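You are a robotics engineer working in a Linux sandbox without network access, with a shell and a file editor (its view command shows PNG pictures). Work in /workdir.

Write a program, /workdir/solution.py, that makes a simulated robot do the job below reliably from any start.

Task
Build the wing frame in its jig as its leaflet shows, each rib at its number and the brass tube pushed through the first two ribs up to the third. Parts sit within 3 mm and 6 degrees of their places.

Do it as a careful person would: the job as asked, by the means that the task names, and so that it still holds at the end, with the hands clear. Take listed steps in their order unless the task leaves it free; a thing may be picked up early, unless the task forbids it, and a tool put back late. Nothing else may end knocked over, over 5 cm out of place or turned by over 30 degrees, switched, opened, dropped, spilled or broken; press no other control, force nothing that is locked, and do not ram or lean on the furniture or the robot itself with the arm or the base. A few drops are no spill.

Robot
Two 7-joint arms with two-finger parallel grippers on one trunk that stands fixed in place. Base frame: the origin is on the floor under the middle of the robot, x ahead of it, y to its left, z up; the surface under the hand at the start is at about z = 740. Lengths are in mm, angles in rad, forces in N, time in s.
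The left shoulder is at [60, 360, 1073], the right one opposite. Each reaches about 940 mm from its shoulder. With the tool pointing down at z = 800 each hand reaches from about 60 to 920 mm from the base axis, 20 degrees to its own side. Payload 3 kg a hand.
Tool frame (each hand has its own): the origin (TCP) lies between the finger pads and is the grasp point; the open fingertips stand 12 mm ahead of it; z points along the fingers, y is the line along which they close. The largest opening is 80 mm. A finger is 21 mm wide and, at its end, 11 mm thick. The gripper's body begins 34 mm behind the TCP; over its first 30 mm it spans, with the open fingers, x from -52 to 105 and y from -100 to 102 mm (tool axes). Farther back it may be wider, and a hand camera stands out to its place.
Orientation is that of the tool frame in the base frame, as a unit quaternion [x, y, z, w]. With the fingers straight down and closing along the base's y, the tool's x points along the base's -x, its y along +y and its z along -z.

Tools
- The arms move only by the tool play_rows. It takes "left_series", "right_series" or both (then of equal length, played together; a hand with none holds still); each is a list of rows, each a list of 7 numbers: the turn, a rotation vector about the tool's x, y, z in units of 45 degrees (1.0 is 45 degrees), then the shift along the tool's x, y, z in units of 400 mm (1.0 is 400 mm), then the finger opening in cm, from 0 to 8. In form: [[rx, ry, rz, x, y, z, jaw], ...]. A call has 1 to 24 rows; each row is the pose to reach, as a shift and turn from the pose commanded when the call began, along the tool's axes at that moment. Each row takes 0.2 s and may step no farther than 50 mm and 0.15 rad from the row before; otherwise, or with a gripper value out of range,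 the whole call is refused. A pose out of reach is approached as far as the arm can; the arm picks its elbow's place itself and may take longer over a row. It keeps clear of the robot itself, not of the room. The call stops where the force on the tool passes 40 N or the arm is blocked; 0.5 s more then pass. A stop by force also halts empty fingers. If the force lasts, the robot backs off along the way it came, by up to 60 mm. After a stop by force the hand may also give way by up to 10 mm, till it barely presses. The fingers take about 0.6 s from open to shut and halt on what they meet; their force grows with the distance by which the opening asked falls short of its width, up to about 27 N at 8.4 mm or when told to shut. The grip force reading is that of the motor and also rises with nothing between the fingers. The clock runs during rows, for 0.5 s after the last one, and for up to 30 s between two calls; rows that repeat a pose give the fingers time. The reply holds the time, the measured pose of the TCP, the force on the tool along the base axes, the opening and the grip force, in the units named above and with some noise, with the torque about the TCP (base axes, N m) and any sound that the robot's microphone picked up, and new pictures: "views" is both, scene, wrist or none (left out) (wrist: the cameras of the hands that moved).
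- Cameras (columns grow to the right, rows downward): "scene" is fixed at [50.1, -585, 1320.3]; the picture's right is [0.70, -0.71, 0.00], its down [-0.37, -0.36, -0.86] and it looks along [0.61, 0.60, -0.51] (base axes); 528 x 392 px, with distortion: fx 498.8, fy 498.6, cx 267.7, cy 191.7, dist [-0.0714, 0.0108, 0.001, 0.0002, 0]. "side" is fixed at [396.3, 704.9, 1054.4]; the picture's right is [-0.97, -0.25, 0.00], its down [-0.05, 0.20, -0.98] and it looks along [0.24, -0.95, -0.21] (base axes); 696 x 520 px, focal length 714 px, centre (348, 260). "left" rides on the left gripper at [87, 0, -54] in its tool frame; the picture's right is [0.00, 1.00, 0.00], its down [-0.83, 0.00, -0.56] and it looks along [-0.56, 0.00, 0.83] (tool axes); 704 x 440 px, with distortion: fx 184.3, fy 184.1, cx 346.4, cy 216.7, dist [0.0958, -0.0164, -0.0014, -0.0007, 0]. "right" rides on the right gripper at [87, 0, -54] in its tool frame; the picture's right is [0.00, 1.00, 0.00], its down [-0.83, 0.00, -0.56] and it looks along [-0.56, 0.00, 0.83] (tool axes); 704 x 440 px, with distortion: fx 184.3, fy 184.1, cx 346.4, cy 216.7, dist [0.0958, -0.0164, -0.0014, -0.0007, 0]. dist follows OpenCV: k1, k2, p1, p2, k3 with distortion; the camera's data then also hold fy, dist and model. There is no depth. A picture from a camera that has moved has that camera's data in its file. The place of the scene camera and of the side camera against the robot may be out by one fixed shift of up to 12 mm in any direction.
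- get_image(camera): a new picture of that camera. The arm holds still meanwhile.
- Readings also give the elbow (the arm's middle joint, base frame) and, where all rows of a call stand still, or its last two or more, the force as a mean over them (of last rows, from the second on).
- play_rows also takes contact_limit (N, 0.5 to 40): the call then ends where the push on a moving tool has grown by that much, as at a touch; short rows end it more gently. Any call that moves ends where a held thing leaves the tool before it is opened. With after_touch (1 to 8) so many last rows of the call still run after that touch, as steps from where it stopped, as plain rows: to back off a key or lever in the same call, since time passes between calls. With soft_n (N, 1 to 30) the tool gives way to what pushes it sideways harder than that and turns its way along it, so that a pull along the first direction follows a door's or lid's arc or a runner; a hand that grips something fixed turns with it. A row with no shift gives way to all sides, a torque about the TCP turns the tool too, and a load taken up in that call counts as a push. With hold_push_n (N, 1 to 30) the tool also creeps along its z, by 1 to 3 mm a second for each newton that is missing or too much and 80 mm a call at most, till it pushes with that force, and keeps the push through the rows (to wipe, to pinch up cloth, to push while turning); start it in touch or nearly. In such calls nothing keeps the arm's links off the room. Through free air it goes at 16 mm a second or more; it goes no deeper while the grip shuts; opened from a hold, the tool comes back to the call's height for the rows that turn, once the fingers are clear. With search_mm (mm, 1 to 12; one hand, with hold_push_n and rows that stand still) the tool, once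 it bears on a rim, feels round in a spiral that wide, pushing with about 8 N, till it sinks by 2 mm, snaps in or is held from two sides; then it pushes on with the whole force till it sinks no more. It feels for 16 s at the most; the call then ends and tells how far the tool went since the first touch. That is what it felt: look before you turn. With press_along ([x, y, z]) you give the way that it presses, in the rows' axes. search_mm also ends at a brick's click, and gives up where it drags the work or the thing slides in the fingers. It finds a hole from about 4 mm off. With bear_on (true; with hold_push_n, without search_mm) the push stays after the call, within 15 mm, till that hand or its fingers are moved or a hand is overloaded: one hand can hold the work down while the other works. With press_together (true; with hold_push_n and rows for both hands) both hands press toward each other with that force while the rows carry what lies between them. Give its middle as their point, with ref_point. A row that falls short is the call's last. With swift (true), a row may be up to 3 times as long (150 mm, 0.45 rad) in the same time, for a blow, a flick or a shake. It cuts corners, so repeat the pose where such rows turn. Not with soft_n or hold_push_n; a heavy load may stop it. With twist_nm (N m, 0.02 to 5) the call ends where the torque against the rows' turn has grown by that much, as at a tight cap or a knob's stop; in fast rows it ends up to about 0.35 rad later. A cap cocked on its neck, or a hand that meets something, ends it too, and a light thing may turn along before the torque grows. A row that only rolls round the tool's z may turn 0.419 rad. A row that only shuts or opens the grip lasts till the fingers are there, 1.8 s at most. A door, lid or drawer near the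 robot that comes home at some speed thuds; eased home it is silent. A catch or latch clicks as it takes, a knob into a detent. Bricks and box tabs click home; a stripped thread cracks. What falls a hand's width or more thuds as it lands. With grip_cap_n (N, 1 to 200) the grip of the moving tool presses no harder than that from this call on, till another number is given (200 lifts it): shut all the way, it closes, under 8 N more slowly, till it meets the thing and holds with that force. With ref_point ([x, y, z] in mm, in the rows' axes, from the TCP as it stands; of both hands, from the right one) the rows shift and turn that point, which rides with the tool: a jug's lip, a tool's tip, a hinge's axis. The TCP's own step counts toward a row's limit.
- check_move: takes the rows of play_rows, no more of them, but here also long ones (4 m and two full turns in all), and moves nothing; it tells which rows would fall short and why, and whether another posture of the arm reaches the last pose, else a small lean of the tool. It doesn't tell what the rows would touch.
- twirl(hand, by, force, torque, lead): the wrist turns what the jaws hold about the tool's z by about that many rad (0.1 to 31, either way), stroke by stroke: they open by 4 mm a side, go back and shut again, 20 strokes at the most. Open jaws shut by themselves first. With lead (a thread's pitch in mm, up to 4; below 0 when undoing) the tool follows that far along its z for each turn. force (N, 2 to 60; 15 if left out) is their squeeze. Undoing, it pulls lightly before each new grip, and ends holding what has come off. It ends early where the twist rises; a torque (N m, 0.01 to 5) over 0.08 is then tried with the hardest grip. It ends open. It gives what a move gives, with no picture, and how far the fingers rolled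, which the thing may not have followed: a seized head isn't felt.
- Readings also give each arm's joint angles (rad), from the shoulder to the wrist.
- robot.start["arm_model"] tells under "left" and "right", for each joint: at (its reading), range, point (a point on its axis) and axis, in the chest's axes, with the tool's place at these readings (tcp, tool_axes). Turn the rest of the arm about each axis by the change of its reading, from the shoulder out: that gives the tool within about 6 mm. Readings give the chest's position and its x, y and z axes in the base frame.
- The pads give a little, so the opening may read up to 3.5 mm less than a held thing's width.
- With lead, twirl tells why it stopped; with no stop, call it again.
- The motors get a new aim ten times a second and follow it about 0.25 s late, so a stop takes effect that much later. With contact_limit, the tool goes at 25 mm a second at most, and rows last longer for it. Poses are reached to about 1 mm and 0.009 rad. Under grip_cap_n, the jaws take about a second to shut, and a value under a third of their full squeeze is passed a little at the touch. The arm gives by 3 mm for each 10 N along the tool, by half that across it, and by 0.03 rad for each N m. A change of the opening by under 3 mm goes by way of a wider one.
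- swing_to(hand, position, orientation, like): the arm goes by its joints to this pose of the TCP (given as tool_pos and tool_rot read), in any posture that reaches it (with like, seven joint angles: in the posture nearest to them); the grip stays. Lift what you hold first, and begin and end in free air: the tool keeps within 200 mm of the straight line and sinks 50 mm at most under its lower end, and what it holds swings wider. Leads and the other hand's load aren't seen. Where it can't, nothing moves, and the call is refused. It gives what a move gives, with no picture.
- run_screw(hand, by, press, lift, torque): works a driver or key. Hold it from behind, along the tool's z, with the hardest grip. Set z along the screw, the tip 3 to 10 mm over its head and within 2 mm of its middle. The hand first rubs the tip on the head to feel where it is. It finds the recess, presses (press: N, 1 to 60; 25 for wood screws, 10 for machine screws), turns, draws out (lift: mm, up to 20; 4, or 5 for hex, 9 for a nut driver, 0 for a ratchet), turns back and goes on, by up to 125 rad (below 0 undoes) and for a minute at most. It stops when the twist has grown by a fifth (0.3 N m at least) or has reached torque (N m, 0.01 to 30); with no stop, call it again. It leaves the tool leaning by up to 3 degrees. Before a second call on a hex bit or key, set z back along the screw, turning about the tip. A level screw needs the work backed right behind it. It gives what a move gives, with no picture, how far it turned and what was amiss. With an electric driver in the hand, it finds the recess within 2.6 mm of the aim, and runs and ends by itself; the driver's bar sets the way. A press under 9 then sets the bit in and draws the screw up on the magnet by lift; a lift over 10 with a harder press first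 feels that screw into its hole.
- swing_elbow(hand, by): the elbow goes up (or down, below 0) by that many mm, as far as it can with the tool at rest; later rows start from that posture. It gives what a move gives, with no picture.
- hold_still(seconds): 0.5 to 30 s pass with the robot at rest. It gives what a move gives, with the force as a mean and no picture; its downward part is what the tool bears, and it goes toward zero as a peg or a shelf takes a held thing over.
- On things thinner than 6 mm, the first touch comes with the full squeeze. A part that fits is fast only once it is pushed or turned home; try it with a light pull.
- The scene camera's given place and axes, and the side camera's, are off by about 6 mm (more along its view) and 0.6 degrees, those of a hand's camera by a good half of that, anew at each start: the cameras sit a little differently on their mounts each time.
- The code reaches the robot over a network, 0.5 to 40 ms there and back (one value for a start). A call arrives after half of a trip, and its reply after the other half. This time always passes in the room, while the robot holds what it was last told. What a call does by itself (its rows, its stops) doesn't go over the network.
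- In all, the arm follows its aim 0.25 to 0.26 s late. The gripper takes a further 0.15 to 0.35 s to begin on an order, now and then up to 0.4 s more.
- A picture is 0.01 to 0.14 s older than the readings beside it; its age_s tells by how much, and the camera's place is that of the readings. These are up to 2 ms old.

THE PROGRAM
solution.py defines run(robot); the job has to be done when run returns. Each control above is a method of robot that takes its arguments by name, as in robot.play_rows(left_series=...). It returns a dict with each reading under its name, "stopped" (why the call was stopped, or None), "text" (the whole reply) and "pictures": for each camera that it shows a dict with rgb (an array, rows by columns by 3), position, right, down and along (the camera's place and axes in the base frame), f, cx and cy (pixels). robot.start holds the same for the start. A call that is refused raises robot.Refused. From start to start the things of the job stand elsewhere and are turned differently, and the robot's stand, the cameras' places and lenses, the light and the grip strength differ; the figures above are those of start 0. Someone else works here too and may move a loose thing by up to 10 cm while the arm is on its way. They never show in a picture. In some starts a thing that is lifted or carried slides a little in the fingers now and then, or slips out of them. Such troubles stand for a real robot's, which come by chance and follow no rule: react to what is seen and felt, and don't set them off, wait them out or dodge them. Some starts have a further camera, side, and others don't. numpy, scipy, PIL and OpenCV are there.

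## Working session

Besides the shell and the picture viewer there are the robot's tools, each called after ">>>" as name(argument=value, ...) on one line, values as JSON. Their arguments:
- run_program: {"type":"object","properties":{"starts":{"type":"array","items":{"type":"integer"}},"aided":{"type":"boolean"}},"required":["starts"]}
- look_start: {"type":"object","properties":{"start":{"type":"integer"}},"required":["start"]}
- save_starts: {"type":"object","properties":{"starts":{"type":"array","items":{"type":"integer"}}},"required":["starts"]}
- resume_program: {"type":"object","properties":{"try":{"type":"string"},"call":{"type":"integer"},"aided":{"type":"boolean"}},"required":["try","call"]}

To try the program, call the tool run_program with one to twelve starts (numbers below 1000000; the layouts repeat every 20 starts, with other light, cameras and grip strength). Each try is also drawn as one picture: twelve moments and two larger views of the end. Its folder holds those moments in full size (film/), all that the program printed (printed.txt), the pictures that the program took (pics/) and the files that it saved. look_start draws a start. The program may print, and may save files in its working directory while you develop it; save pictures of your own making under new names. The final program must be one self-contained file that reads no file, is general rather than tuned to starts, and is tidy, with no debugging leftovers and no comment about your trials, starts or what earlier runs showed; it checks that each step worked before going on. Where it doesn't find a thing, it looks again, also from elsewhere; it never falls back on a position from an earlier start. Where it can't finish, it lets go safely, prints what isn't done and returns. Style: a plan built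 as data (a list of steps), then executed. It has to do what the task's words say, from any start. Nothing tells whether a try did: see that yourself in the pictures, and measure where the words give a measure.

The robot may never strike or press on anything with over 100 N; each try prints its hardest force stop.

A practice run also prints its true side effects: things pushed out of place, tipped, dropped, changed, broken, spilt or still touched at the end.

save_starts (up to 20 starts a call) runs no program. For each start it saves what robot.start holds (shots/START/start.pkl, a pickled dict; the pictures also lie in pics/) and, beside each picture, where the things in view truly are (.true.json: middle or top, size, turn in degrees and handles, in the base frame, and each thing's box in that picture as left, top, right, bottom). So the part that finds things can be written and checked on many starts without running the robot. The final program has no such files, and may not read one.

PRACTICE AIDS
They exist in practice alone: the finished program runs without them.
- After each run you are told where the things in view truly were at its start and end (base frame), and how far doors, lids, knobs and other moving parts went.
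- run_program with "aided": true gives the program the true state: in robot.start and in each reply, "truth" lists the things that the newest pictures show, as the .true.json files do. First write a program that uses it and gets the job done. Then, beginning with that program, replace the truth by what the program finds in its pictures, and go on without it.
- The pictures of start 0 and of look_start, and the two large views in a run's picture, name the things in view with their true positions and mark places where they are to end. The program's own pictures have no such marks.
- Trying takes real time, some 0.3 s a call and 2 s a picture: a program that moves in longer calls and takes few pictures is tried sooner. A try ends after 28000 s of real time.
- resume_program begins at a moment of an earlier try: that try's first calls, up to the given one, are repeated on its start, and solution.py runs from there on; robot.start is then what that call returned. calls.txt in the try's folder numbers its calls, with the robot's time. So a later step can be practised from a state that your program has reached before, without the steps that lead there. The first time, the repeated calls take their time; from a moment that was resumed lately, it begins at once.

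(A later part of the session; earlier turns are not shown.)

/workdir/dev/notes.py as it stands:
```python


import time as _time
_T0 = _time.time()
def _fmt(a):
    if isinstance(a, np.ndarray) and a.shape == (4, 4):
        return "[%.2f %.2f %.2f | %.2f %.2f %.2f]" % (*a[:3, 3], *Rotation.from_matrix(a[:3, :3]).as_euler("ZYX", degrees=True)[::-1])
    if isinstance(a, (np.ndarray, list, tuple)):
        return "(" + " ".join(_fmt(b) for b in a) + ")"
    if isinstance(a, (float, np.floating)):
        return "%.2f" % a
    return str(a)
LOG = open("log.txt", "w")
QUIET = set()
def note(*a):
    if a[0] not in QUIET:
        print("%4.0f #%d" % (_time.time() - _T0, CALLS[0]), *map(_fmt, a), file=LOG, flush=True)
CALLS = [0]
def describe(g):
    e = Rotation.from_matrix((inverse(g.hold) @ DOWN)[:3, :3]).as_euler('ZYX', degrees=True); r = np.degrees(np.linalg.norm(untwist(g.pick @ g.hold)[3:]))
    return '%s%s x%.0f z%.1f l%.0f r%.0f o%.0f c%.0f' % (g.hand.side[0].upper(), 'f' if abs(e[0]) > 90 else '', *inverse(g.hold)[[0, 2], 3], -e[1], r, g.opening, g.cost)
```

```bash
cd /workdir; wc -l src/*.py dev/*.py; cat dev/build.sh; cat src/a_geometry.py src/b_models.py
```

```text
   152 src/a_geometry.py
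   157 src/b_models.py
   229 src/c_vision.py
   131 src/d_hand.py
   166 src/e_bench.py
   146 src/f_grip.py
   197 src/g_steps.py
    72 dev/ba.py
    19 dev/ba2.py
    46 dev/base.py
     8 dev/ed.py
    58 dev/fitdims.py
    21 dev/geo.py
    10 dev/h2.py
    88 dev/hook.py
    28 dev/layouts.py
    21 dev/notes.py
    34 dev/off.py
     9 dev/ortho.py
    21 dev/rect.py
     8 dev/sh.py
    13 dev/sheet.py
    23 dev/survey_hook.py
    21 dev/t1.py
    31 dev/t10.py
    19 dev/t11.py
    11 dev/t12.py
    14 dev/t13.py
    26 dev/t14.py
    19 dev/t15.py
    23 dev/t16.py
    13 dev/t17.py
    18 dev/t18.py
    13 dev/t19.py
     5 dev/t2.py
    34 dev/t20.py
    17 dev/t21.py
    10 dev/t22.py
    27 dev/t23.py
    11 dev/t24.py
    11 dev/t25.py
    30 dev/t26.py
    17 dev/t3.py
    20 dev/t4.py
     9 dev/t5.py
    13 dev/t6.py
    11 dev/t7.py
    32 dev/t8.py
    44 dev/t9.py
  2156 total
cd /workdir; cat src/*.py dev/notes.py dev/hook.py > solution.py; echo "$1" >> solution.py; python -m py_compile solution.py
"""Builds the model wing frame in its jig, following the leaflet.

Every thing on the bench is modelled as convex pieces. The hand cameras find
the things by fitting those models to the edges in their pictures; the same
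models give the clearances for each grip. Lengths are in mm, and angles in
degrees unless they are part of a rotation vector.
"""
import functools
import itertools
from dataclasses import dataclass

import cv2
import numpy as np
from scipy.ndimage import gaussian_filter1d, map_coordinates
from scipy.spatial import ConvexHull
from scipy.spatial.transform import Rotation


class Setback(Exception):
    """A step did not work out; it can be tried again after a new look."""


# ---------------------------------------------------------------- geometry

def pose(shift=(0, 0, 0), **turns):
    """A 4 x 4 pose: the shift, then the named turns (x=, y=, z=) in order."""
    result = np.eye(4)
    for axis, angle in turns.items():
        result[:3, :3] = result[:3, :3] @ cv2.Rodrigues(np.radians(angle) * np.eye(3)["xyz".index(axis)])[0]
    result[:3, 3] = shift
    return result


def twist(six):
    """The pose of a shift and a rotation vector."""
    result = pose(six[:3])
    result[:3, :3] = Rotation.from_rotvec(six[3:]).as_matrix()
    return result


def untwist(frame):
    return np.r_[frame[:3, 3], Rotation.from_matrix(frame[:3, :3]).as_rotvec()]


def inverse(frame):
    result = np.eye(4)
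    result[:3, :3] = frame[:3, :3].T
    result[:3, 3] = -frame[:3, :3].T @ frame[:3, 3]
    return result


def apply(frame, points):
    return np.asarray(points, float) @ frame[:3, :3].T + frame[:3, 3]


def moved(frame, shift):
    """The pose shifted along the base axes."""
    return pose(shift) @ frame


def between(first, second, share):
    """The pose that lies this share of the way from the first to the second."""
    return first @ twist(untwist(inverse(first) @ second) * share)


def heading(frame):
    return np.degrees(np.arctan2(frame[1, 0], frame[0, 0]))


def unit(vectors):
    return vectors / np.maximum(np.linalg.norm(vectors, axis=-1, keepdims=True), 1e-9)


def box(xs, ys, zs):
    return np.array(list(itertools.product(xs, ys, zs)), float)


def prism(outline, ys):
    """An outline in x and z, drawn out along y."""
    return np.array([(x, y, z) for y in ys for x, z in outline], float)


def circle(radius, sides=16):
    angles = np.arange(sides) * 2 * np.pi / sides
    return radius * np.c_[np.cos(angles), np.sin(angles)]


class Shape:
    """Convex pieces, with points sampled along their edges."""

    def __init__(self, pieces, spacing=2.5):
        faces, samples = [], []
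        for corners in pieces:
            planes = []
            for plane in ConvexHull(corners).equations:
                if not any(np.allclose(plane, known, atol=1e-5) for known in planes):
                    planes.append(plane)
            planes = np.array(planes)
            faces.append(planes)
            touching = np.abs(corners @ planes[:, :3].T + planes[:, 3]) < 1e-3
            for a, b in itertools.combinations(range(len(corners)), 2):
                shared = np.flatnonzero(touching[a] & touching[b])
                if len(shared) == 2:
                    edge = corners[b] - corners[a]
                    length = np.linalg.norm(edge)
                    count = int(np.clip(length / spacing, min(3, np.ceil(length / 1.5)), 60))
                    samples += [np.vstack([corners[a] + edge * (i + 0.5) / count, edge / length,
                                           planes[shared, :3]]) for i in range(count)]
        samples = np.array(samples)
        self.points, self.tangents, self.normals = samples[:, 0], samples[:, 1], samples[:, 2:]
        self.planes = np.tile([0.0, 0, 0, -1], (len(faces), max(map(len, faces)), 1))
        for row, planes in zip(self.planes, faces):
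            row[:len(planes)] = planes
        self.corners = np.vstack(pieces)
        self.low, self.high = self.corners.min(0), self.corners.max(0)
        self.centres = np.array([(p.min(0) + p.max(0)) / 2 for p in pieces])
        self.radii = np.array([np.linalg.norm(np.ptp(p, axis=0)) / 2 for p in pieces])

    def hit(self, origin, rays):
        """How far each ray goes before it meets the shape (inf if it misses)."""
        towards = self.centres - origin
        aside = np.sum(towards ** 2, 1) - (rays @ towards.T) ** 2
        ray, piece = np.nonzero(aside < self.radii ** 2)
        planes = self.planes[piece]
        rate = np.einsum("ijk,ik->ij", planes[..., :3], rays[ray]) + 1e-12
        crossing = -(planes[..., :3] @ origin + planes[..., 3]) / rate
        enter = np.where(rate < 0, crossing, -np.inf).max(1)
        leave = np.where(rate > 0, crossing, np.inf).min(1)
        met = (enter < leave) & (enter > 0)
        distance = np.full(len(rays), np.inf)
        np.minimum.at(distance, ray[met], enter[met])
        return distance

    def clearance(self, points, limit):
        """About how far the nearest of the points is outside the shape, up to the limit."""
        points = points[np.all((points > self.low - limit) & (points < self.high + limit), axis=1)]
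        apart = np.linalg.norm(points[:, None] - self.centres, axis=2) - self.radii
        point, piece = np.nonzero(apart < limit)
        planes = self.planes[piece]
        outside = np.einsum("ijk,ik->ij", planes[..., :3], points[point]) + planes[..., 3]
        outside[~planes[..., :3].any(2)] = -np.inf
        return outside.max(1).min(initial=limit)


def distance(first, first_pose, second, second_pose, limit):
    """About how far two shapes are apart, up to the limit; below 0 they overlap."""
    into = inverse(second_pose) @ first_pose
    corners = apply(into, first.corners)
    if np.any(corners.min(0) > second.high + limit) or np.any(corners.max(0) < second.low - limit):
        return limit
    return min(second.clearance(apply(into, first.points), limit),
               first.clearance(apply(inverse(into), second.points), limit))


# ---------------------------------------------------------------- the kit
#
# The jig's frame lies on its plan sheet: x runs from the leading to the
# trailing edge and y from the tip to the root. A part's frame has x along its
# length, from nose to tail or from tip to root, and y across it.

TABLE = 740.0
BOARD = 14.2
SEAT = 12.7
SPAR_X = -33.5
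RIB_YS = 160.0 - 44.0 * np.arange(7)
STRIP_HALF = 147.0
STRIP_Y = 16.8
WEB_TOP = 13.8
TUBE_HOLE = (22.0, 0.0, 9.0)
TUBE_HALF = 50.0
SLOTS = 32.0 * np.arange(-3, 4)

# Colour mixes in which a thing stands out from its surroundings.
WOOD = (1.0, 0.0, -1.0)
DARK = (-0.3, -0.6, -0.1)
GREY = (0.4, -1.0, 0.2)
PAPER = (1.0, -0.9, 0.0)


@dataclass(eq=False)
class Thing:
    name: str
    kind: str
    shape: Shape
    colour: tuple
    home: np.ndarray = None
    bulk: Shape = None
    lines: np.ndarray = None
    pose: np.ndarray = None

    def __post_init__(self):
        self.bulk = self.bulk or self.shape


def strip_line(root_x, sweep):
    """The place of a strip that moves by sweep along x from one rib to the next."""
    slope = sweep / 44.0
    return pose((root_x + slope * (STRIP_Y - RIB_YS[0]), STRIP_Y, SEAT), z=-np.degrees(np.arctan(slope)))


LEADING_LINE, SPAR_LINE, TRAILING_LINE = strip_line(-74.2, -2), strip_line(SPAR_X, 0), strip_line(71.35, 6)


def cradle(place, half, top):
    """A post with a chamfered slot along its y."""
    outer = half + 3.4
    wall = np.array([(half, 0), (outer, 0), (outer, top), (half + 2, top), (half, top - 2.4)])
    pieces = [box((-outer, outer), (-3.5, 3.5), (-SEAT, 0))]
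    pieces += [prism(wall * (side, 1), (-3.5, 3.5)) for side in (-1, 1)]
    return [apply(place, piece) for piece in pieces]


def jig_model():
    posts = [box((-45.4, 14.3), (-152.4, -134.5), (0, SEAT))]
    for x, y in itertools.product((-49.5, 11.5), RIB_YS):
        posts += cradle(pose((x, y, SEAT), z=90), 2.44, 7.9)
    for line, half, stop in ((LEADING_LINE, 4.47, 8), (SPAR_LINE, 4.47, 19.9), (TRAILING_LINE, 8.45, 5.8)):
        for y in (138, 50, -82):
            posts += cradle(line @ pose((0, (y - STRIP_Y) / line[1, 1], 0)), half, 5.9)
        x = apply(line, (0, 150.7, 0))[0]
        posts.append(box((x - 4.85, x + 4.85), (164.6, 170.4), (0, SEAT + stop)))
    pins = [box((x - 2.5, x + 2.5), (-146, -141), (SEAT, SEAT + 12)) for x in (-33.5, 2.5)]
    board = box((-96, 96), (-187, 187), (-BOARD, 0))
    printed = [[(x, y, 0), (1, 0, 0)] for k, y in enumerate(RIB_YS) for x in np.arange(-60 + 1.5 * k, 62 - 6.2 * k, 2)]
    printed += [[(x, y, 0), (0, 1, 0)] for x in (-29.5, -37.5) for y in np.arange(-130, 130, 3)]
    return Thing("jig", "fixture", Shape(posts), DARK, bulk=Shape(posts + pins + [board]), lines=np.array(printed))


def holder_model():
    pieces = [box((-110, 110), (-43, 43), (0, 5))]
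    for y in (-32.5, 30):
        ys = (y - 4.5, y + 4.5)
        pieces.append(box((-106, 106), ys, (5, 12)))
        pieces += [box((x + 2.5 * side, x + 6 * side), ys, (12, 19)) for x in SLOTS for side in (-1, 1)]
    return Thing("rib holder", "fixture", Shape(pieces), GREY)


def rack_model():
    pieces = [box((-57.5, 61.5), (-125, 125), (0, 6))]
    pieces += [box((-57.5, 57.5), (y - 4, y + 4), (6, 18)) for y in (-114.5, -35.5, 35.5, 114.5)]
    pieces += [box((x - 1.5, x + 1.5), (y - 4, y + 4), (18, 23)) for x in (-54, -42) for y in (-35.5, 35.5)]
    return Thing("stick holder", "fixture", Shape(pieces), GREY)


def leaflet_model():
    """The leaning card; its frame lies in the middle of its foot."""
    card, stand = (prism([(0, 0), (134, 265), (134 + back, 265), (back, 0)], (-210, 210)) for back in (2, 100))
    return Thing("leaflet", "fixture", Shape([card]), PAPER, bulk=Shape([stand]))


def rib_model(k):
    nose, tail, notch = -35.7 + 2 * k, 96.0 - 6 * k, 4.45
    front = [(nose + 1.2, 0), (nose, 1.2), (-notch, 0)]
    front += [(nose + (-notch - nose) * share, z) for share, z in ((0, 10), (0.25, 13.8), (0.6, 17.3), (1, 20.3))]
    rear = [(tail - 1.2, 0), (tail, 1.2), (notch, 0)]
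    rear += [(notch + (tail - notch) * share, z) for share, z in ((0, 20.1), (0.27, 18.6), (0.6, 13.4), (1, 5))]
    pieces = [prism(front, (-2, 2)), prism(rear, (-2, 2)), box((-notch - 1, notch + 1), (-2, 2), (6.15, WEB_TOP))]
    return Thing(f"rib {k + 1}", "rib", Shape(pieces), WOOD, home=pose((SPAR_X, RIB_YS[k], SEAT)))


def strip_model(name, section, line):
    corners = apply(pose(z=-90), prism(section, (-STRIP_HALF, STRIP_HALF)))
    return Thing(name, "strip", Shape([corners]), WOOD, home=line @ pose(z=90))


def block_model():
    profile = [(0.02, 0), (0, 3.4), (0, 10.1), (0.14, 18), (0.31, 19.7), (0.51, 18.4), (1, 2.8), (1, 0)]
    sections = [(15, -51.4, 51.7, 1), (-3.1, -47.3, 48.5, 0.95), (-13.5, -36.7, 37.5, 0.7), (-15.1, -29.9, 29.8, 0.59)]
    corners = [(nose + (tail - nose) * share, y, z * scale) for y, nose, tail, scale in sections for share, z in profile]
    return Thing("tip block", "block", Shape([np.array(corners)]), WOOD, home=pose((-12.8, -145.4, SEAT)))


def tube_model():
    corners = np.vstack([prism(circle(4), (2 - TUBE_HALF, TUBE_HALF - 2)), prism(circle(3), (-TUBE_HALF, TUBE_HALF))])
    home = pose((SPAR_X, RIB_YS[2] + 2 + TUBE_HALF, SEAT)) @ pose(TUBE_HOLE, z=90)
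    return Thing("tube", "tube", Shape([apply(pose(z=-90), corners)]), WOOD, home=home)


def kit():
    spar = [(-3.2, 0), (-4, 0.8), (-4, 5.2), (-3.2, 6), (3.2, 6), (4, 5.2), (4, 0.8), (3.2, 0)]
    leading = [(-3, 0), (4, 0), (4, 10), (0, 8.7), (-3, 6.8), (-4, 3.5), (-4, 1.2)]
    trailing = [(-8, 0), (8, 0), (8, 1.9), (-8, 5.5)]
    things = [jig_model(), holder_model(), rack_model(), leaflet_model(),
              strip_model("trailing edge", trailing, TRAILING_LINE),
              strip_model("leading edge", leading, LEADING_LINE),
              strip_model("lower spar", spar, SPAR_LINE),
              strip_model("upper spar", spar, moved(SPAR_LINE, (0, 0, WEB_TOP))),
              *map(rib_model, range(7)), block_model(), tube_model()]
    return {thing.name: thing for thing in things}


@functools.lru_cache(maxsize=None)
def gripper_shape(opening):
    """Fingers, body, camera and wrist in the tool's frame, for a whole-numbered opening."""
    pieces = [box((-half, half), side * (opening / 2 + np.array([0, thick])), zs) for side in (-1, 1)
              for half, thick, zs in ((10.9, 11.9, (-3.7, 12)), (12.1, 22.7, (-20, -3.7)), (12.1, 29, (-34, -20)))]
    pieces.append(box((-34, 34), (-103, 103), (-105, -33)))
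    pieces.append(box((-52, 87), (-24, 24), (-105, -44)))
    pieces.append(prism(circle(20, 8) + (87, -54), (-22, 22)))
    pieces.append(box((-52, 52), (-52, 52), (-230, -105)))
    return Shape(pieces, spacing=6.0)


def fingers_as_seen(opening):
    """The fingers' pads and shanks as the camera sees them."""
    pad = [(0, 10), (14, 10), (16, -9), (0, -9)]
    shank = [(5, -6), (17, -4), (28, -22), (28, -40), (12, -40), (12, -22)]
    return [np.array([(x, side * (opening / 2 + y), z) for x in (-11, 11) for y, z in outline])
            for side in (-1, 1) for outline in (pad, shank)]
```

```bash
cd /workdir; cat src/c_vision.py
```

```text
# ---------------------------------------------------------------- vision

class View:
    """One picture of a hand's camera."""

    def __init__(self, hand, picture):
        self.hand, self.tool = hand, hand.tool
        self.rgb = np.asarray(picture["rgb"], np.float32)
        self.focal = np.array([picture["f"], picture.get("fy", picture["f"])])
        self.centre = np.array([picture["cx"], picture["cy"]])
        self.dist = picture.get("dist", np.zeros(5))
        self.given = pose(picture["position"])
        self.given[:3, :3] = np.transpose([picture["right"], picture["down"], picture["along"]])
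        self.clear = np.zeros(self.rgb.shape[:2], np.uint8)
        self.clear[6:-66, 6:-6] = 1
        for piece in fingers_as_seen(hand.gap):
            outline = cv2.convexHull(np.int32(self.project(apply(self.tool, piece)).round()))
            cv2.fillConvexPoly(self.clear, outline, 0)
            cv2.polylines(self.clear, [outline], True, 0, 1 if hand.gap < 40 else 12)

    @property
    def frame(self):
        return self.given @ self.hand.mount_error

    def project(self, points):
        """The pixels of base-frame points; those out of the lens's range land far outside."""
        local = apply(inverse(self.frame), points)
        x, y = np.moveaxis(local[..., :2] / np.maximum(local[..., 2:], 1e-3), -1, 0)
        k1, k2, p1, p2, k3 = self.dist
        x, y = np.clip(x, -5, 5), np.clip(y, -5, 5)
        r2 = np.minimum(x * x + y * y, 4.5)
        gain = 1 + r2 * (k1 + r2 * (k2 + r2 * k3))
        bent = (x * gain + 2 * p1 * x * y + p2 * (r2 + 2 * x * x), y * gain + p1 * (r2 + 2 * y * y) + 2 * p2 * x * y)
        return np.stack(bent, -1) * self.focal + self.centre

    def usable(self, pixels):
        """Whether the pixels lie in the picture, clear of the gripper."""
        return sample(self.clear, pixels, order=0) > 0

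    def classes(self):
        """How much each pixel looks like wood, dark plastic and paper; the gripper's body gives the white."""
        white = np.median(self.rgb[-40:-5, 200:-200], axis=(0, 1))
        rgb = cv2.GaussianBlur(self.rgb, (0, 0), 0.6) / white
        red, green, blue = np.moveaxis(rgb, -1, 0)
        level = rgb.mean(2)
        wood = ramp((red - blue) / (0.4 * level + 0.6), 0.09, 0.22) * ramp(red - green, -0.08, -0.02)
        plain = np.clip(1 - wood - ramp((green - red) / (level + 0.05), 0.1, 0.22), 0, 1)
        light = ramp(level, 0.45, 0.65)
        return np.dstack([wood, plain * (1 - light), plain * light]).astype(np.float32)


def ramp(values, low, high):
    return np.clip((values - low) / (high - low), 0, 1)


def sample(image, pixels, order=1):
    return map_coordinates(image, [pixels[..., 1], pixels[..., 0]], order=order)


def overhead(views, mix, points):
    """The mix of classes that the views show on a level grid of points, the steep and near views counting most."""
    total, weights = 0.0, 1e-12
    for view in views:
        pixels = view.project(points).astype(np.float32)
        sight = view.frame[:3, 3] - points
        weight = sight[..., 2] ** 4 / np.sum(sight ** 2, -1) ** 3
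        weight *= cv2.remap(view.clear, pixels, None, cv2.INTER_NEAREST)
        total += weight * cv2.remap(view.classes @ np.float32(mix), pixels, None, cv2.INTER_LINEAR)
        weights += weight
    return total / weights


def outline_of(points):
    """The lines (normal and offset) round the points as seen from above."""
    return ConvexHull(points[:, :2]).equations


def stencil(corners, cell):
    """Points and weights that add up to 1 on a footprint and 0 around it; the ends count as much as the middle."""
    low, high = corners[:, :2].min(0), corners[:, :2].max(0)
    axes = [np.arange(a - 5 * cell, b + 5 * cell, cell / 2) for a, b in zip(low, high)]
    points = np.stack(np.meshgrid(*axes), -1).reshape(-1, 2)
    lines = outline_of(corners)
    outside = (points @ lines[:, :2].T + lines[:, 2]).max(1)
    long = np.argmax(high - low)
    along = points[:, long] - (low + high)[long] / 2
    beyond = np.abs(along) - (high - low)[long] / 2
    abreast = (points[:, 1 - long] > low[1 - long]) & (points[:, 1 - long] < high[1 - long])
    inside, ring = outside < 0, (outside > 1.5 * cell) & (outside < 4.5 * cell)
    weights = (inside / inside.sum() - (ring & (beyond < 0)) / np.sum(ring & (beyond < 0))) / 3
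    for end in (along < 0, along > 0):
        within, past = inside & end & (beyond > -4 * cell), ring & end & abreast & (beyond > 0)
        weights += (within / within.sum() - past / past.sum()) / 3
    return points[weights != 0], weights[weights != 0]


def search(views, corners, mix, centre, span, yaws, cell=1.5, taken=()):
    """The best place (score, pose) for a footprint within the span of the centre, whose z is the height to look at.

    The outlines in taken belong to other things and are blanked out.
    """
    points, weights = stencil(corners, cell)
    radius = int(np.linalg.norm(points, axis=1).max() / cell) + 2
    counts = np.ceil(np.broadcast_to(span, 2) / cell).astype(int)
    xs, ys = (middle + cell * np.arange(-count - radius, count + radius + 1) for middle, count in zip(centre, counts))
    grid = np.stack(np.broadcast_arrays(xs[None], ys[:, None], centre[2]), -1)
    seen = overhead(views, mix, grid).astype(np.float32)
    for other in taken:
        outline = cv2.convexHull(np.int32(((other[:, :2] - (xs[0], ys[0])) / cell).round()))
        cv2.fillConvexPoly(seen, outline, 0)
        cv2.polylines(seen, [outline], True, 0, 2)
    best = (-np.inf, None)
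    for yaw in yaws:
        cells = np.int32((points @ pose(z=yaw)[:2, :2].T / cell).round()) + radius
        kernel = np.zeros((2 * radius + 1,) * 2, np.float32)
        np.add.at(kernel, (cells[:, 1], cells[:, 0]), weights)
        _, score, _, (column, row) = cv2.minMaxLoc(cv2.matchTemplate(seen, kernel, cv2.TM_CCORR))
        if score > best[0]:
            best = (score, pose(grid[row + radius, column + radius], z=yaw))
    return best


def outline_samples(view, thing, others):
    """The thing's edges that stand out against the background: points and directions across them, in its frame."""
    shape, eye = thing.shape, apply(inverse(thing.pose), view.frame[:3, 3])
    sight = shape.points - eye
    facing = np.einsum("ijk,ik->ij", shape.normals, unit(sight))
    rim = (facing[:, 0] * facing[:, 1] < 0) & view.usable(view.project(apply(thing.pose, shape.points)))
    points, sight = shape.points[rim], sight[rim]
    across = unit(np.cross(shape.tangents[rim], sight))
    across *= np.sign(np.einsum("ik,ijk->i", across, shape.normals[rim]))[:, None]
    depth = np.linalg.norm(sight, axis=1)
    pixel = across * depth[:, None] / (1.2 * view.focal[0])
    free = np.isfinite(shape.hit(eye, unit(sight - 1.2 * pixel)))
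    for steps in (0.3, 2.5):
        free &= np.isinf(shape.hit(eye, unit(sight + steps * pixel)))
    free &= shape.hit(eye, unit(sight - 0.05 * pixel)) > depth - 1.5
    points, across, tangents, pixel, depth = (a[free] for a in (points, across, shape.tangents[rim], pixel, depth))
    free = np.ones(len(points), bool)
    for other in others:
        into = inverse(other.pose) @ thing.pose
        for steps in (-2, 2.5):
            met = other.bulk.hit(apply(into, eye), unit(points + steps * pixel - eye) @ into[:3, :3].T)
            free &= np.isinf(met) if other.colour == thing.colour and steps > 0 else met > depth - 1.5
    return points[free], across[free], tangents[free]


def printed_samples(view, thing, others):
    """The points of the thing's printed lines that nothing covers."""
    points, tangents = thing.lines[:, 0], thing.lines[:, 1]
    across = np.cross(tangents, (0, 0, 1))
    free = view.usable(view.project(apply(thing.pose, points)))
    for other in (thing, *others):
        into = inverse(other.pose) @ thing.pose
        eye = apply(inverse(other.pose), view.frame[:3, 3])
        for side in (-2.5, 2.5):
            sight = apply(into, points[free] + side * across[free]) - eye
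            free[free] = other.bulk.hit(eye, unit(sight)) > np.linalg.norm(sight, axis=1) - 1
    return points[free], across[free], tangents[free]


def find_edges(view, thing, samples, reach, printed):
    """Looks across each sample for the picture's edge or line, as far as reach pixels.

    Gives the points that were in sight, the pixels found, the directions across them, and which were found.
    """
    points, across, tangents = samples
    pixels, ahead, aside = (view.project(apply(thing.pose, points + 0.1 * step)) for step in (0, tangents, across))
    normals = unit(ahead - pixels) @ [[0, 1], [-1, 0]]
    normals *= np.sign(np.sum((aside - pixels) * normals, 1))[:, None]
    seen = view.usable(pixels + 2.5 * normals) & view.usable(pixels - 2.5 * normals)
    points, pixels, normals = points[seen], pixels[seen], normals[seen]
    offsets = np.arange(-reach - 5, reach + 5.1, 0.25)
    profiles = sample(view.rgb @ np.float32(thing.colour), pixels[:, None] + normals[:, None] * offsets[:, None])
    if printed:
        strength, least = -gaussian_filter1d(profiles, 6, order=2) * 36, 1.5
    else:
        strength, least = -gaussian_filter1d(profiles, 3.5, order=1) * 4, 3.5
    peaks = np.zeros_like(strength)
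    inner = strength[:, 1:-1]
    peaks[:, 1:-1] = inner * ((inner >= strength[:, :-2]) & (inner > strength[:, 2:]))
    best = np.argmax(peaks * (np.abs(offsets) <= reach) * (1 - 0.5 * np.abs(offsets) / reach), 1).clip(1, len(offsets) - 2)
    before, peak, after = (strength[np.arange(len(best)), best + k] for k in (-1, 0, 1))
    offset = offsets[best] + 0.125 * (before - after) / np.minimum(before - 2 * peak + after, -1e-6)
    return points, pixels + normals * offset[:, None], normals, (peak > least) & (np.abs(offset) <= reach)


def fit(views, thing, spread, others=(), reaches=(6, 3, 2), calibrate=False):
    """Moves the thing's pose till its edges lie on the pictures'; gives the share of them that then do.

    spread: how far the pose may be off, in mm along and degrees about the thing's axes. With calibrate,
    the views are of one hand and the error of its camera's mount is found as well.
    """
    start, swell = thing.pose, 0.0
    firmness = 1 / np.r_[spread[:3], np.radians(spread[3:]), 0.15, np.r_[5, 5, 5, 0.01, 0.01, 0.01][:6 * calibrate]]
    share = 0.0
    for reach in reaches:
        found = [(view, False, *find_edges(view, thing, outline_samples(view, thing, others), reach, False))
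                 for view in views]
        if thing.lines is not None:
            found += [(view, True, *find_edges(view, thing, printed_samples(view, thing, others), reach, True))
                      for view in views]
        for _ in range(4):
            slopes, misses, hits = [], [], []
            for view, printed, points, pixels, normals, good in found:
                placed = apply(thing.pose, points)
                now = view.project(placed)
                slope = np.stack([np.sum((view.project(placed + step) - now) * normals, 1) for step in 0.01 * np.eye(3)], 1) / 0.01
                own, lens = slope @ thing.pose[:3, :3], slope @ view.frame[:3, :3]
                columns = [own, np.cross(points, own), np.full((len(points), 1), 1.0 - printed)]
                if calibrate:
                    columns += [-lens, -np.cross(apply(inverse(view.frame), placed), lens)]
                slopes.append(np.hstack(columns))
                misses.append(np.sum((pixels - now) * normals, 1) - swell * (not printed))
                hits.append(good)
            slopes, misses, hits = map(np.concatenate, (slopes, misses, hits))
            weights = hits / (1 + (misses / (reach / 4)) ** 2)
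            off = np.r_[untwist(inverse(start) @ thing.pose), swell, untwist(views[0].hand.mount_error)[:6 * calibrate]]
            step = np.linalg.solve(slopes.T * weights @ slopes + np.diag(firmness ** 2),
                                   slopes.T @ (weights * misses) - firmness ** 2 * off)
            thing.pose = thing.pose @ twist(step[:6])
            swell += step[6]
            if calibrate:
                views[0].hand.mount_error = views[0].hand.mount_error @ twist(step[7:])
        share = np.sum(hits & (np.abs(misses) < 1.0)) / (len(misses) + 5)
    return share
```

```bash
cd /workdir; cat src/d_hand.py src/e_bench.py
```

```text
# ---------------------------------------------------------------- the hands

DOWN = pose(y=180)
CAMERA = np.array([87.0, 0.0, -54.0])
WIDE = 80.0
UP = np.array([0.0, 0.0, 1.0])


def tool_pose(place, yaw=0.0, lean=0.0, roll=0.0):
    """Fingers down. At yaw 0 the camera is on the robot's side; lean points the fingers away from it."""
    return pose(place, z=yaw, y=-lean, x=roll) @ DOWN


def camera_pose(place, yaw=0.0, lean=0.0, roll=0.0):
    """The tool's pose that puts its camera at the place."""
    return tool_pose(place, yaw, lean, roll) @ pose(-CAMERA)


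class Hand:
    """One arm with its gripper and camera."""

    def __init__(self, robot, side):
        self.robot, self.side = robot, side
        self.sign = 1 if side == "left" else -1
        self.shoulder = np.array([60.0, 360.0 * self.sign, 1073.0])
        self.rest = tool_pose((430, 470 * self.sign, 1010))
        self.mount_error = np.eye(4)
        self.load, self.hold = None, None
        self.read(robot.start)
        self.aim, self.jaw = self.tool, WIDE

    def read(self, reply):
        self.tool = pose(reply[f"{self.side}_tool_pos"])
        self.tool[:3, :3] = Rotation.from_quat(reply[f"{self.side}_tool_rot"]).as_matrix()
        self.gap = reply[f"{self.side}_finger_gap"]
        self.force = np.array(reply.get(f"{self.side}_mean force", reply[f"{self.side}_ft_force"]), float)
        if self.load:
            self.load.pose = self.tool @ self.hold

    def look(self):
        return View(self, self.robot.get_image(camera=self.side)["pictures"][self.side])

    def yaw(self, tool):
        """The tool's yaw, counted within the wrist's travel, and how far that is from the travel's middle."""
        axes = tool @ DOWN
        yaw = np.degrees(np.arctan2(axes[1, 0] - axes[0, 1], axes[0, 0] + axes[1, 1]))
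        out = tool[:3, 3] - self.shoulder
        middle = np.degrees(np.arctan2(out[1], out[0])) - 45 * self.sign
        off = (yaw - middle + 180) % 360 - 180
        return middle + off, abs(off)

    def spare_reach(self, tool):
        """How many mm the arm has to spare at this pose; below 0 it is out of reach."""
        out = apply(tool, (0, 0, -207)) - self.shoulder
        along = out @ tool[:3, 2]
        stretch = np.hypot(np.linalg.norm(out - along * tool[:3, 2]) - 88, along)
        return min(710 - stretch, stretch - 260, 4 * (148 - self.yaw(tool)[1]))

    def path(self, start, end, step=40.0, ease=True):
        """Poses for rows from start to end, turning the way that the wrist allows."""
        yaws = self.yaw(start)[0], self.yaw(end)[0]
        tilts = [pose(z=-yaw) @ moved(tool, -tool[:3, 3]) for yaw, tool in zip(yaws, (start, end))]
        turn = np.radians(abs(yaws[1] - yaws[0])) + np.linalg.norm(untwist(inverse(tilts[0]) @ tilts[1])[3:])
        shift = end[:3, 3] - start[:3, 3]
        rows = max(np.linalg.norm(shift) / step, turn / min(0.13, step / 150))
        count = int(max(1.5 * rows, np.sqrt(20 * rows)) if ease else rows) + 1
        shares = np.arange(1, count + 1) / count
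        shares = shares ** 2 * (3 - 2 * shares) if ease else shares
        return [pose(start[:3, 3] + shift * share, z=np.interp(share, (0, 1), yaws)) @ between(*tilts, share)
                for share in shares]

    def play(self, tools, jaw=None, **options):
        """Runs through the poses, one to a row; tells whether a touch stopped it."""
        self.jaw = self.jaw if jaw is None else float(np.clip(jaw, 0, WIDE))
        for first in range(0, len(tools), 24):
            batch = tools[first:first + 24]
            steps = [untwist(inverse(self.aim) @ tool) for tool in batch]
            rows = [[*map(float, step[3:] / (np.pi / 4)), *map(float, step[:3] / 400), self.jaw / 10] for step in steps]
            reply = self.robot.play_rows(**{f"{self.side}_series": rows}, **options)
            self.read(reply)
            miss = untwist(inverse(batch[-1]) @ self.tool)
            if reply["stopped"] or np.linalg.norm(miss[:3]) > 12 or np.linalg.norm(miss[3:]) > 0.08:
                if reply["stopped"] and "contact_limit" in options:
                    start, way = self.aim[:3, 3], (batch[-1] - self.aim)[:3, 3]
                    self.aim = between(self.aim, batch[-1], (self.tool[:3, 3] - start) @ way / max(way @ way, 1e-6))
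                    return True
                self.aim = self.tool
                raise Setback(f"the {self.side} hand fell short: {reply['stopped'] or 'out of reach'}")
            self.aim = batch[-1]
        return False

    def go(self, *stops, jaw=None, step=40.0):
        tools = [self.aim]
        for stop in stops:
            if not np.allclose(stop, tools[-1], atol=1e-3):
                tools += self.path(tools[-1], stop, step)
        self.play(tools[1:] + tools[-1:], jaw)
        # Rows count from the robot's own aim, which the readings show only roughly.
        self.aim = between(self.aim, self.tool, 0.3)

    def settle_on(self, goal, tolerance=0.35):
        """Corrects the pose until the readings show it at the goal."""
        self.go(goal, step=12.0)
        for _ in range(6):
            miss = untwist(inverse(goal) @ self.tool)
            if np.hypot(*miss[:2]) < tolerance and abs(miss[2]) < 2 * tolerance and np.abs(miss[3:]).max() < tolerance / 100:
                break
            self.aim = between(self.aim, self.tool, 0.5)
            self.play([goal])

    def feel(self, goal, limit=2.0, step=0.8):
        """Moves slowly toward the goal; tells whether it touched something on the way."""
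        return self.play(self.path(self.aim, goal, step, ease=False), contact_limit=limit)

    def press(self, way, force, far):
        """Creeps along the way, giving to the sides, until it is held up with that force or has gone too far."""
        start = self.tool
        rows = [[0.0] * 6 + [self.jaw / 10]] * 5
        while (self.tool - start)[:3, 3] @ way < far:
            before = self.tool
            self.read(self.robot.play_rows(**{f"{self.side}_series": rows}, hold_push_n=force, soft_n=1,
                                           press_along=[*map(float, way @ self.aim[:3, :3])]))
            self.aim = self.tool
            note("press", (self.tool - start)[:3, 3], self.force)
            if np.linalg.norm((self.tool - before)[:3, 3]) < 0.25:
                break

    def set_jaw(self, opening, **options):
        self.play([self.aim] * 3, opening, **options)


# ---------------------------------------------------------------- the bench

# How far a thing may be from where it is thought to be: mm along, then degrees about its axes.
STANDING = (10.0, 10.0, 0.005, 0.002, 0.002, 3.0)
LYING = (3.0, 3.0, 0.4, 0.05, 0.02, 2.0)
ASKEW = (3.0, 3.0, 8.0, 0.3, 8.0, 3.0)
RACK_PLACES = {"trailing edge": 48, "leading edge": 21, "lower spar": -2, "upper spar": -25}
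JIG_VIEWS = (((-20, 0, 165), 0, -20), ((-120, 0, 95), 0, 20), ((-70, -50, 120), 40, 0),
             ((-20, -100, 110), 80, 10), ((-20, 100, 110), -80, 10))


class Bench:
    """The two hands, and what is known of the things before them."""

    def __init__(self, robot):
        self.things = kit()
        self.jig, self.holder, self.rack, self.leaflet = (
            self.things[name] for name in ("jig", "rib holder", "stick holder", "leaflet"))
        self.hands = [Hand(robot, "right"), Hand(robot, "left")]
        self.built = []
        self.calibrated = False

    def known(self, *but):
        return [thing for thing in self.things.values() if thing.pose is not None and thing not in but]

    def home(self, part):
        return self.jig.pose @ part.home

    # ---- room to move

    def fits(self, shape, place, margin, *but):
        """Whether the shape, put there, keeps this far from the table and the things."""
        if apply(place, shape.corners)[:, 2].min() < TABLE + margin:
            return False
        return all(distance(shape, place, thing.bulk, thing.pose, margin) >= margin for thing in self.known(*but))

    def is_free(self, hand, tool, opening, margin=6.0):
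        """Whether the hand, with what it holds, can stand at this pose in free air."""
        return (hand.spare_reach(tool) > -3 and self.fits(gripper_shape(round(opening)), tool, margin, hand.load)
                and (not hand.load or self.fits(hand.load.shape, tool @ hand.hold, margin, hand.load)))

    def travel(self, hand, goal, jaw=None):
        """Takes the hand to the goal by a clear way, after the other one has made room."""
        for other in self.hands:
            if other is not hand and goal is not hand.rest and np.abs(other.aim - other.rest).max() > 20:
                self.travel(other, other.rest)
        opening = hand.gap if jaw is None else max(jaw, hand.gap)
        near = np.linalg.norm((goal - hand.aim)[:3, 3]) < 150
        for height, back in ((0, 0), (835, 0), (890, 0), (950, 0), (950, 70), (1000, 150))[1 - near:]:
            ups = [moved(tool, (0, 0, max(0, height - tool[2, 3]))) for tool in (hand.aim, goal)]
            over = [moved(tool, (-back, 0, 0)) for tool in ups]
            if all(self.is_free(hand, tool, opening, 4.0) for tool in hand.path(*over, 20, ease=False)):
                if height:
                    hand.go(ups[0], over[0])
                return hand.go(over[1], ups[1], goal, jaw=jaw)
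        raise Setback(f"no clear way for the {hand.side} hand")

    # ---- looking

    def look_from(self, hand, tools, enough=99):
        """Pictures from those of the poses that the hand can take."""
        views = []
        for tool in tools:
            if len(views) < enough and hand.spare_reach(tool) > 0 and self.is_free(hand, tool, WIDE):
                self.travel(hand, tool, WIDE)
                views.append(hand.look())
        return views

    def fit(self, views, thing, spread=LYING, reaches=(6, 3, 2), calibrate=False):
        """Refines a thing's pose; the parts in the jig move with it."""
        before = thing.pose
        share = fit(views, thing, spread, self.known(thing), reaches, calibrate)
        for part in self.built if thing is self.jig else ():
            part.pose = thing.pose @ inverse(before) @ part.pose
        note("fit", thing.name, len(views), share, thing.pose, "moved", inverse(before) @ thing.pose)
        return share

    def spot(self, views, thing, places, span, turns, level=0.0, mix=(1, 0, 0), cell=1.5):
        """Searches round each of the places for the thing's footprint, and moves the thing to the best."""
        taken = [apply(other.pose, other.shape.corners) for other in self.known(thing)
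                 if other.kind != "fixture" and thing.kind != "fixture"]
        found = []
        for place in places:
            score, best = search(views, thing.bulk.corners, mix, place[:3, 3] + (0, 0, level), span,
                                 heading(place) + np.asarray(turns), cell, taken)
            found.append((score, moved(best, (0, 0, -level))))
        score, thing.pose = max(found, key=lambda item: item[0])
        note("spot", thing.name, score, thing.pose)
        return score

    def face(self, views, thing, spread=LYING, reaches=(8, 4, 2)):
        """Fits the thing as it is and turned end for end, and keeps the better."""
        middle = (thing.bulk.low + thing.bulk.high) * (1, 1, 0)
        results = []
        for thing.pose in (thing.pose, thing.pose @ pose(middle, z=180)):
            results.append((fit(views, thing, spread, self.known(thing), reaches), thing.pose))
        share, thing.pose = max(results, key=lambda item: item[0])
        note("face", thing.name, [r[0] for r in results], thing.pose)
        return share

    def survey(self, shift=0.0):
        """Looks over the whole bench and finds every thing anew."""
        views = []
        for hand in self.hands:
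            views += self.look_from(hand, [camera_pose((680 - shift, y * hand.sign + shift, 1000), -90 * hand.sign, -22)
                                           for y in (285, 165, 45)])
        for thing in self.things.values():
            thing.pose = None
        self.find_fixtures(views)
        if not self.calibrated:
            self.calibrate(views)
            self.find_fixtures(views)
        for part in self.things.values():
            if part.kind != "fixture" and part not in self.built:
                self.find_part(views, part)
        for fixture in (self.rack, self.holder):
            self.fit(views, fixture, STANDING)

    def find_fixtures(self, views):
        built, self.built = self.built, []
        score = self.spot(views, self.jig, [pose((650, -50, TABLE + BOARD))], (200, 300), range(-90, 90, 2), 0, (0, 0.5, 1), 3)
        share = self.face(views, self.jig, STANDING, (10, 6, 3))
        self.built = built
        for part in built:
            part.pose = self.home(part)
        if score < 0.3 or share < 0.4:
            raise Setback("the jig was not found")
        behind = pose(apply(self.jig.pose, (180, 0, -BOARD)))
        self.spot(views, self.rack, [behind], 120, range(-30, 31, 2), 4, (0.5, 1, 0), 2)
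        self.fit(views, self.rack, STANDING)
        self.spot(views, self.holder, [pose((620, 150, TABLE))], (170, 230), range(-90, 90, 2), 5, (0.5, 1, 0), 2)
        self.fit(views, self.holder, STANDING)
        foot = box((0, 12), (-210, 210), (0, 1))
        self.leaflet.pose = search(views, foot, (0.3, 0, 1), apply(self.rack.pose, (80, 90, 0)), (100, 130), range(-15, 16), 2)[1]
        self.fit(views, self.leaflet, STANDING, (12, 8, 4, 2))

    def calibrate(self, overview):
        """Finds how each hand's camera sits on its mount, from pictures of the jig."""
        for hand in self.hands[::-1]:
            middle = self.jig.pose @ pose((0, 20 + 80 * hand.sign, 0))
            overview = overview + self.look_from(hand, [middle @ camera_pose(*view) for view in JIG_VIEWS])
        for hand, spread in zip(self.hands, (STANDING, (0.003,) * 6)):
            views = [view for view in overview if view.hand is hand]
            if self.fit(views, self.jig, spread, (10, 6, 3, 2), calibrate=True) < 0.8:
                raise Setback("the pictures of the jig do not agree")
            note("mount", hand.side, hand.mount_error)
        self.calibrated = True

    def find_part(self, views, part):
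        """Looks for a part where it is kept, and else anywhere on the bench."""
        if part.kind == "strip":
            place = self.rack.pose @ pose((RACK_PLACES[part.name], 0, 18), z=90)
            score = self.spot(views, part, [place], (8, 15), np.arange(-3, 3.1, 0.5), 3)
            share = self.fit(views, part)
        elif part.kind == "rib":
            score = self.spot(views, part, [self.holder.pose @ pose((x, -15.5, 12), z=90) for x in SLOTS], 3, [0], 4)
            share = self.fit(views, part)
        elif part.kind == "block":
            score = self.spot(views, part, [pose((740, 100, TABLE))], (170, 270), range(0, 360, 4), 4)
            share = self.face(views, part)
        else:
            places = [self.rack.pose @ pose((-48, 0, z), z=90) for z in (4, 13, 22)]
            score = self.spot(views, part, places, (70, 120), range(-90, 90, 3))
            share = self.fit(views, part, ASKEW)
```

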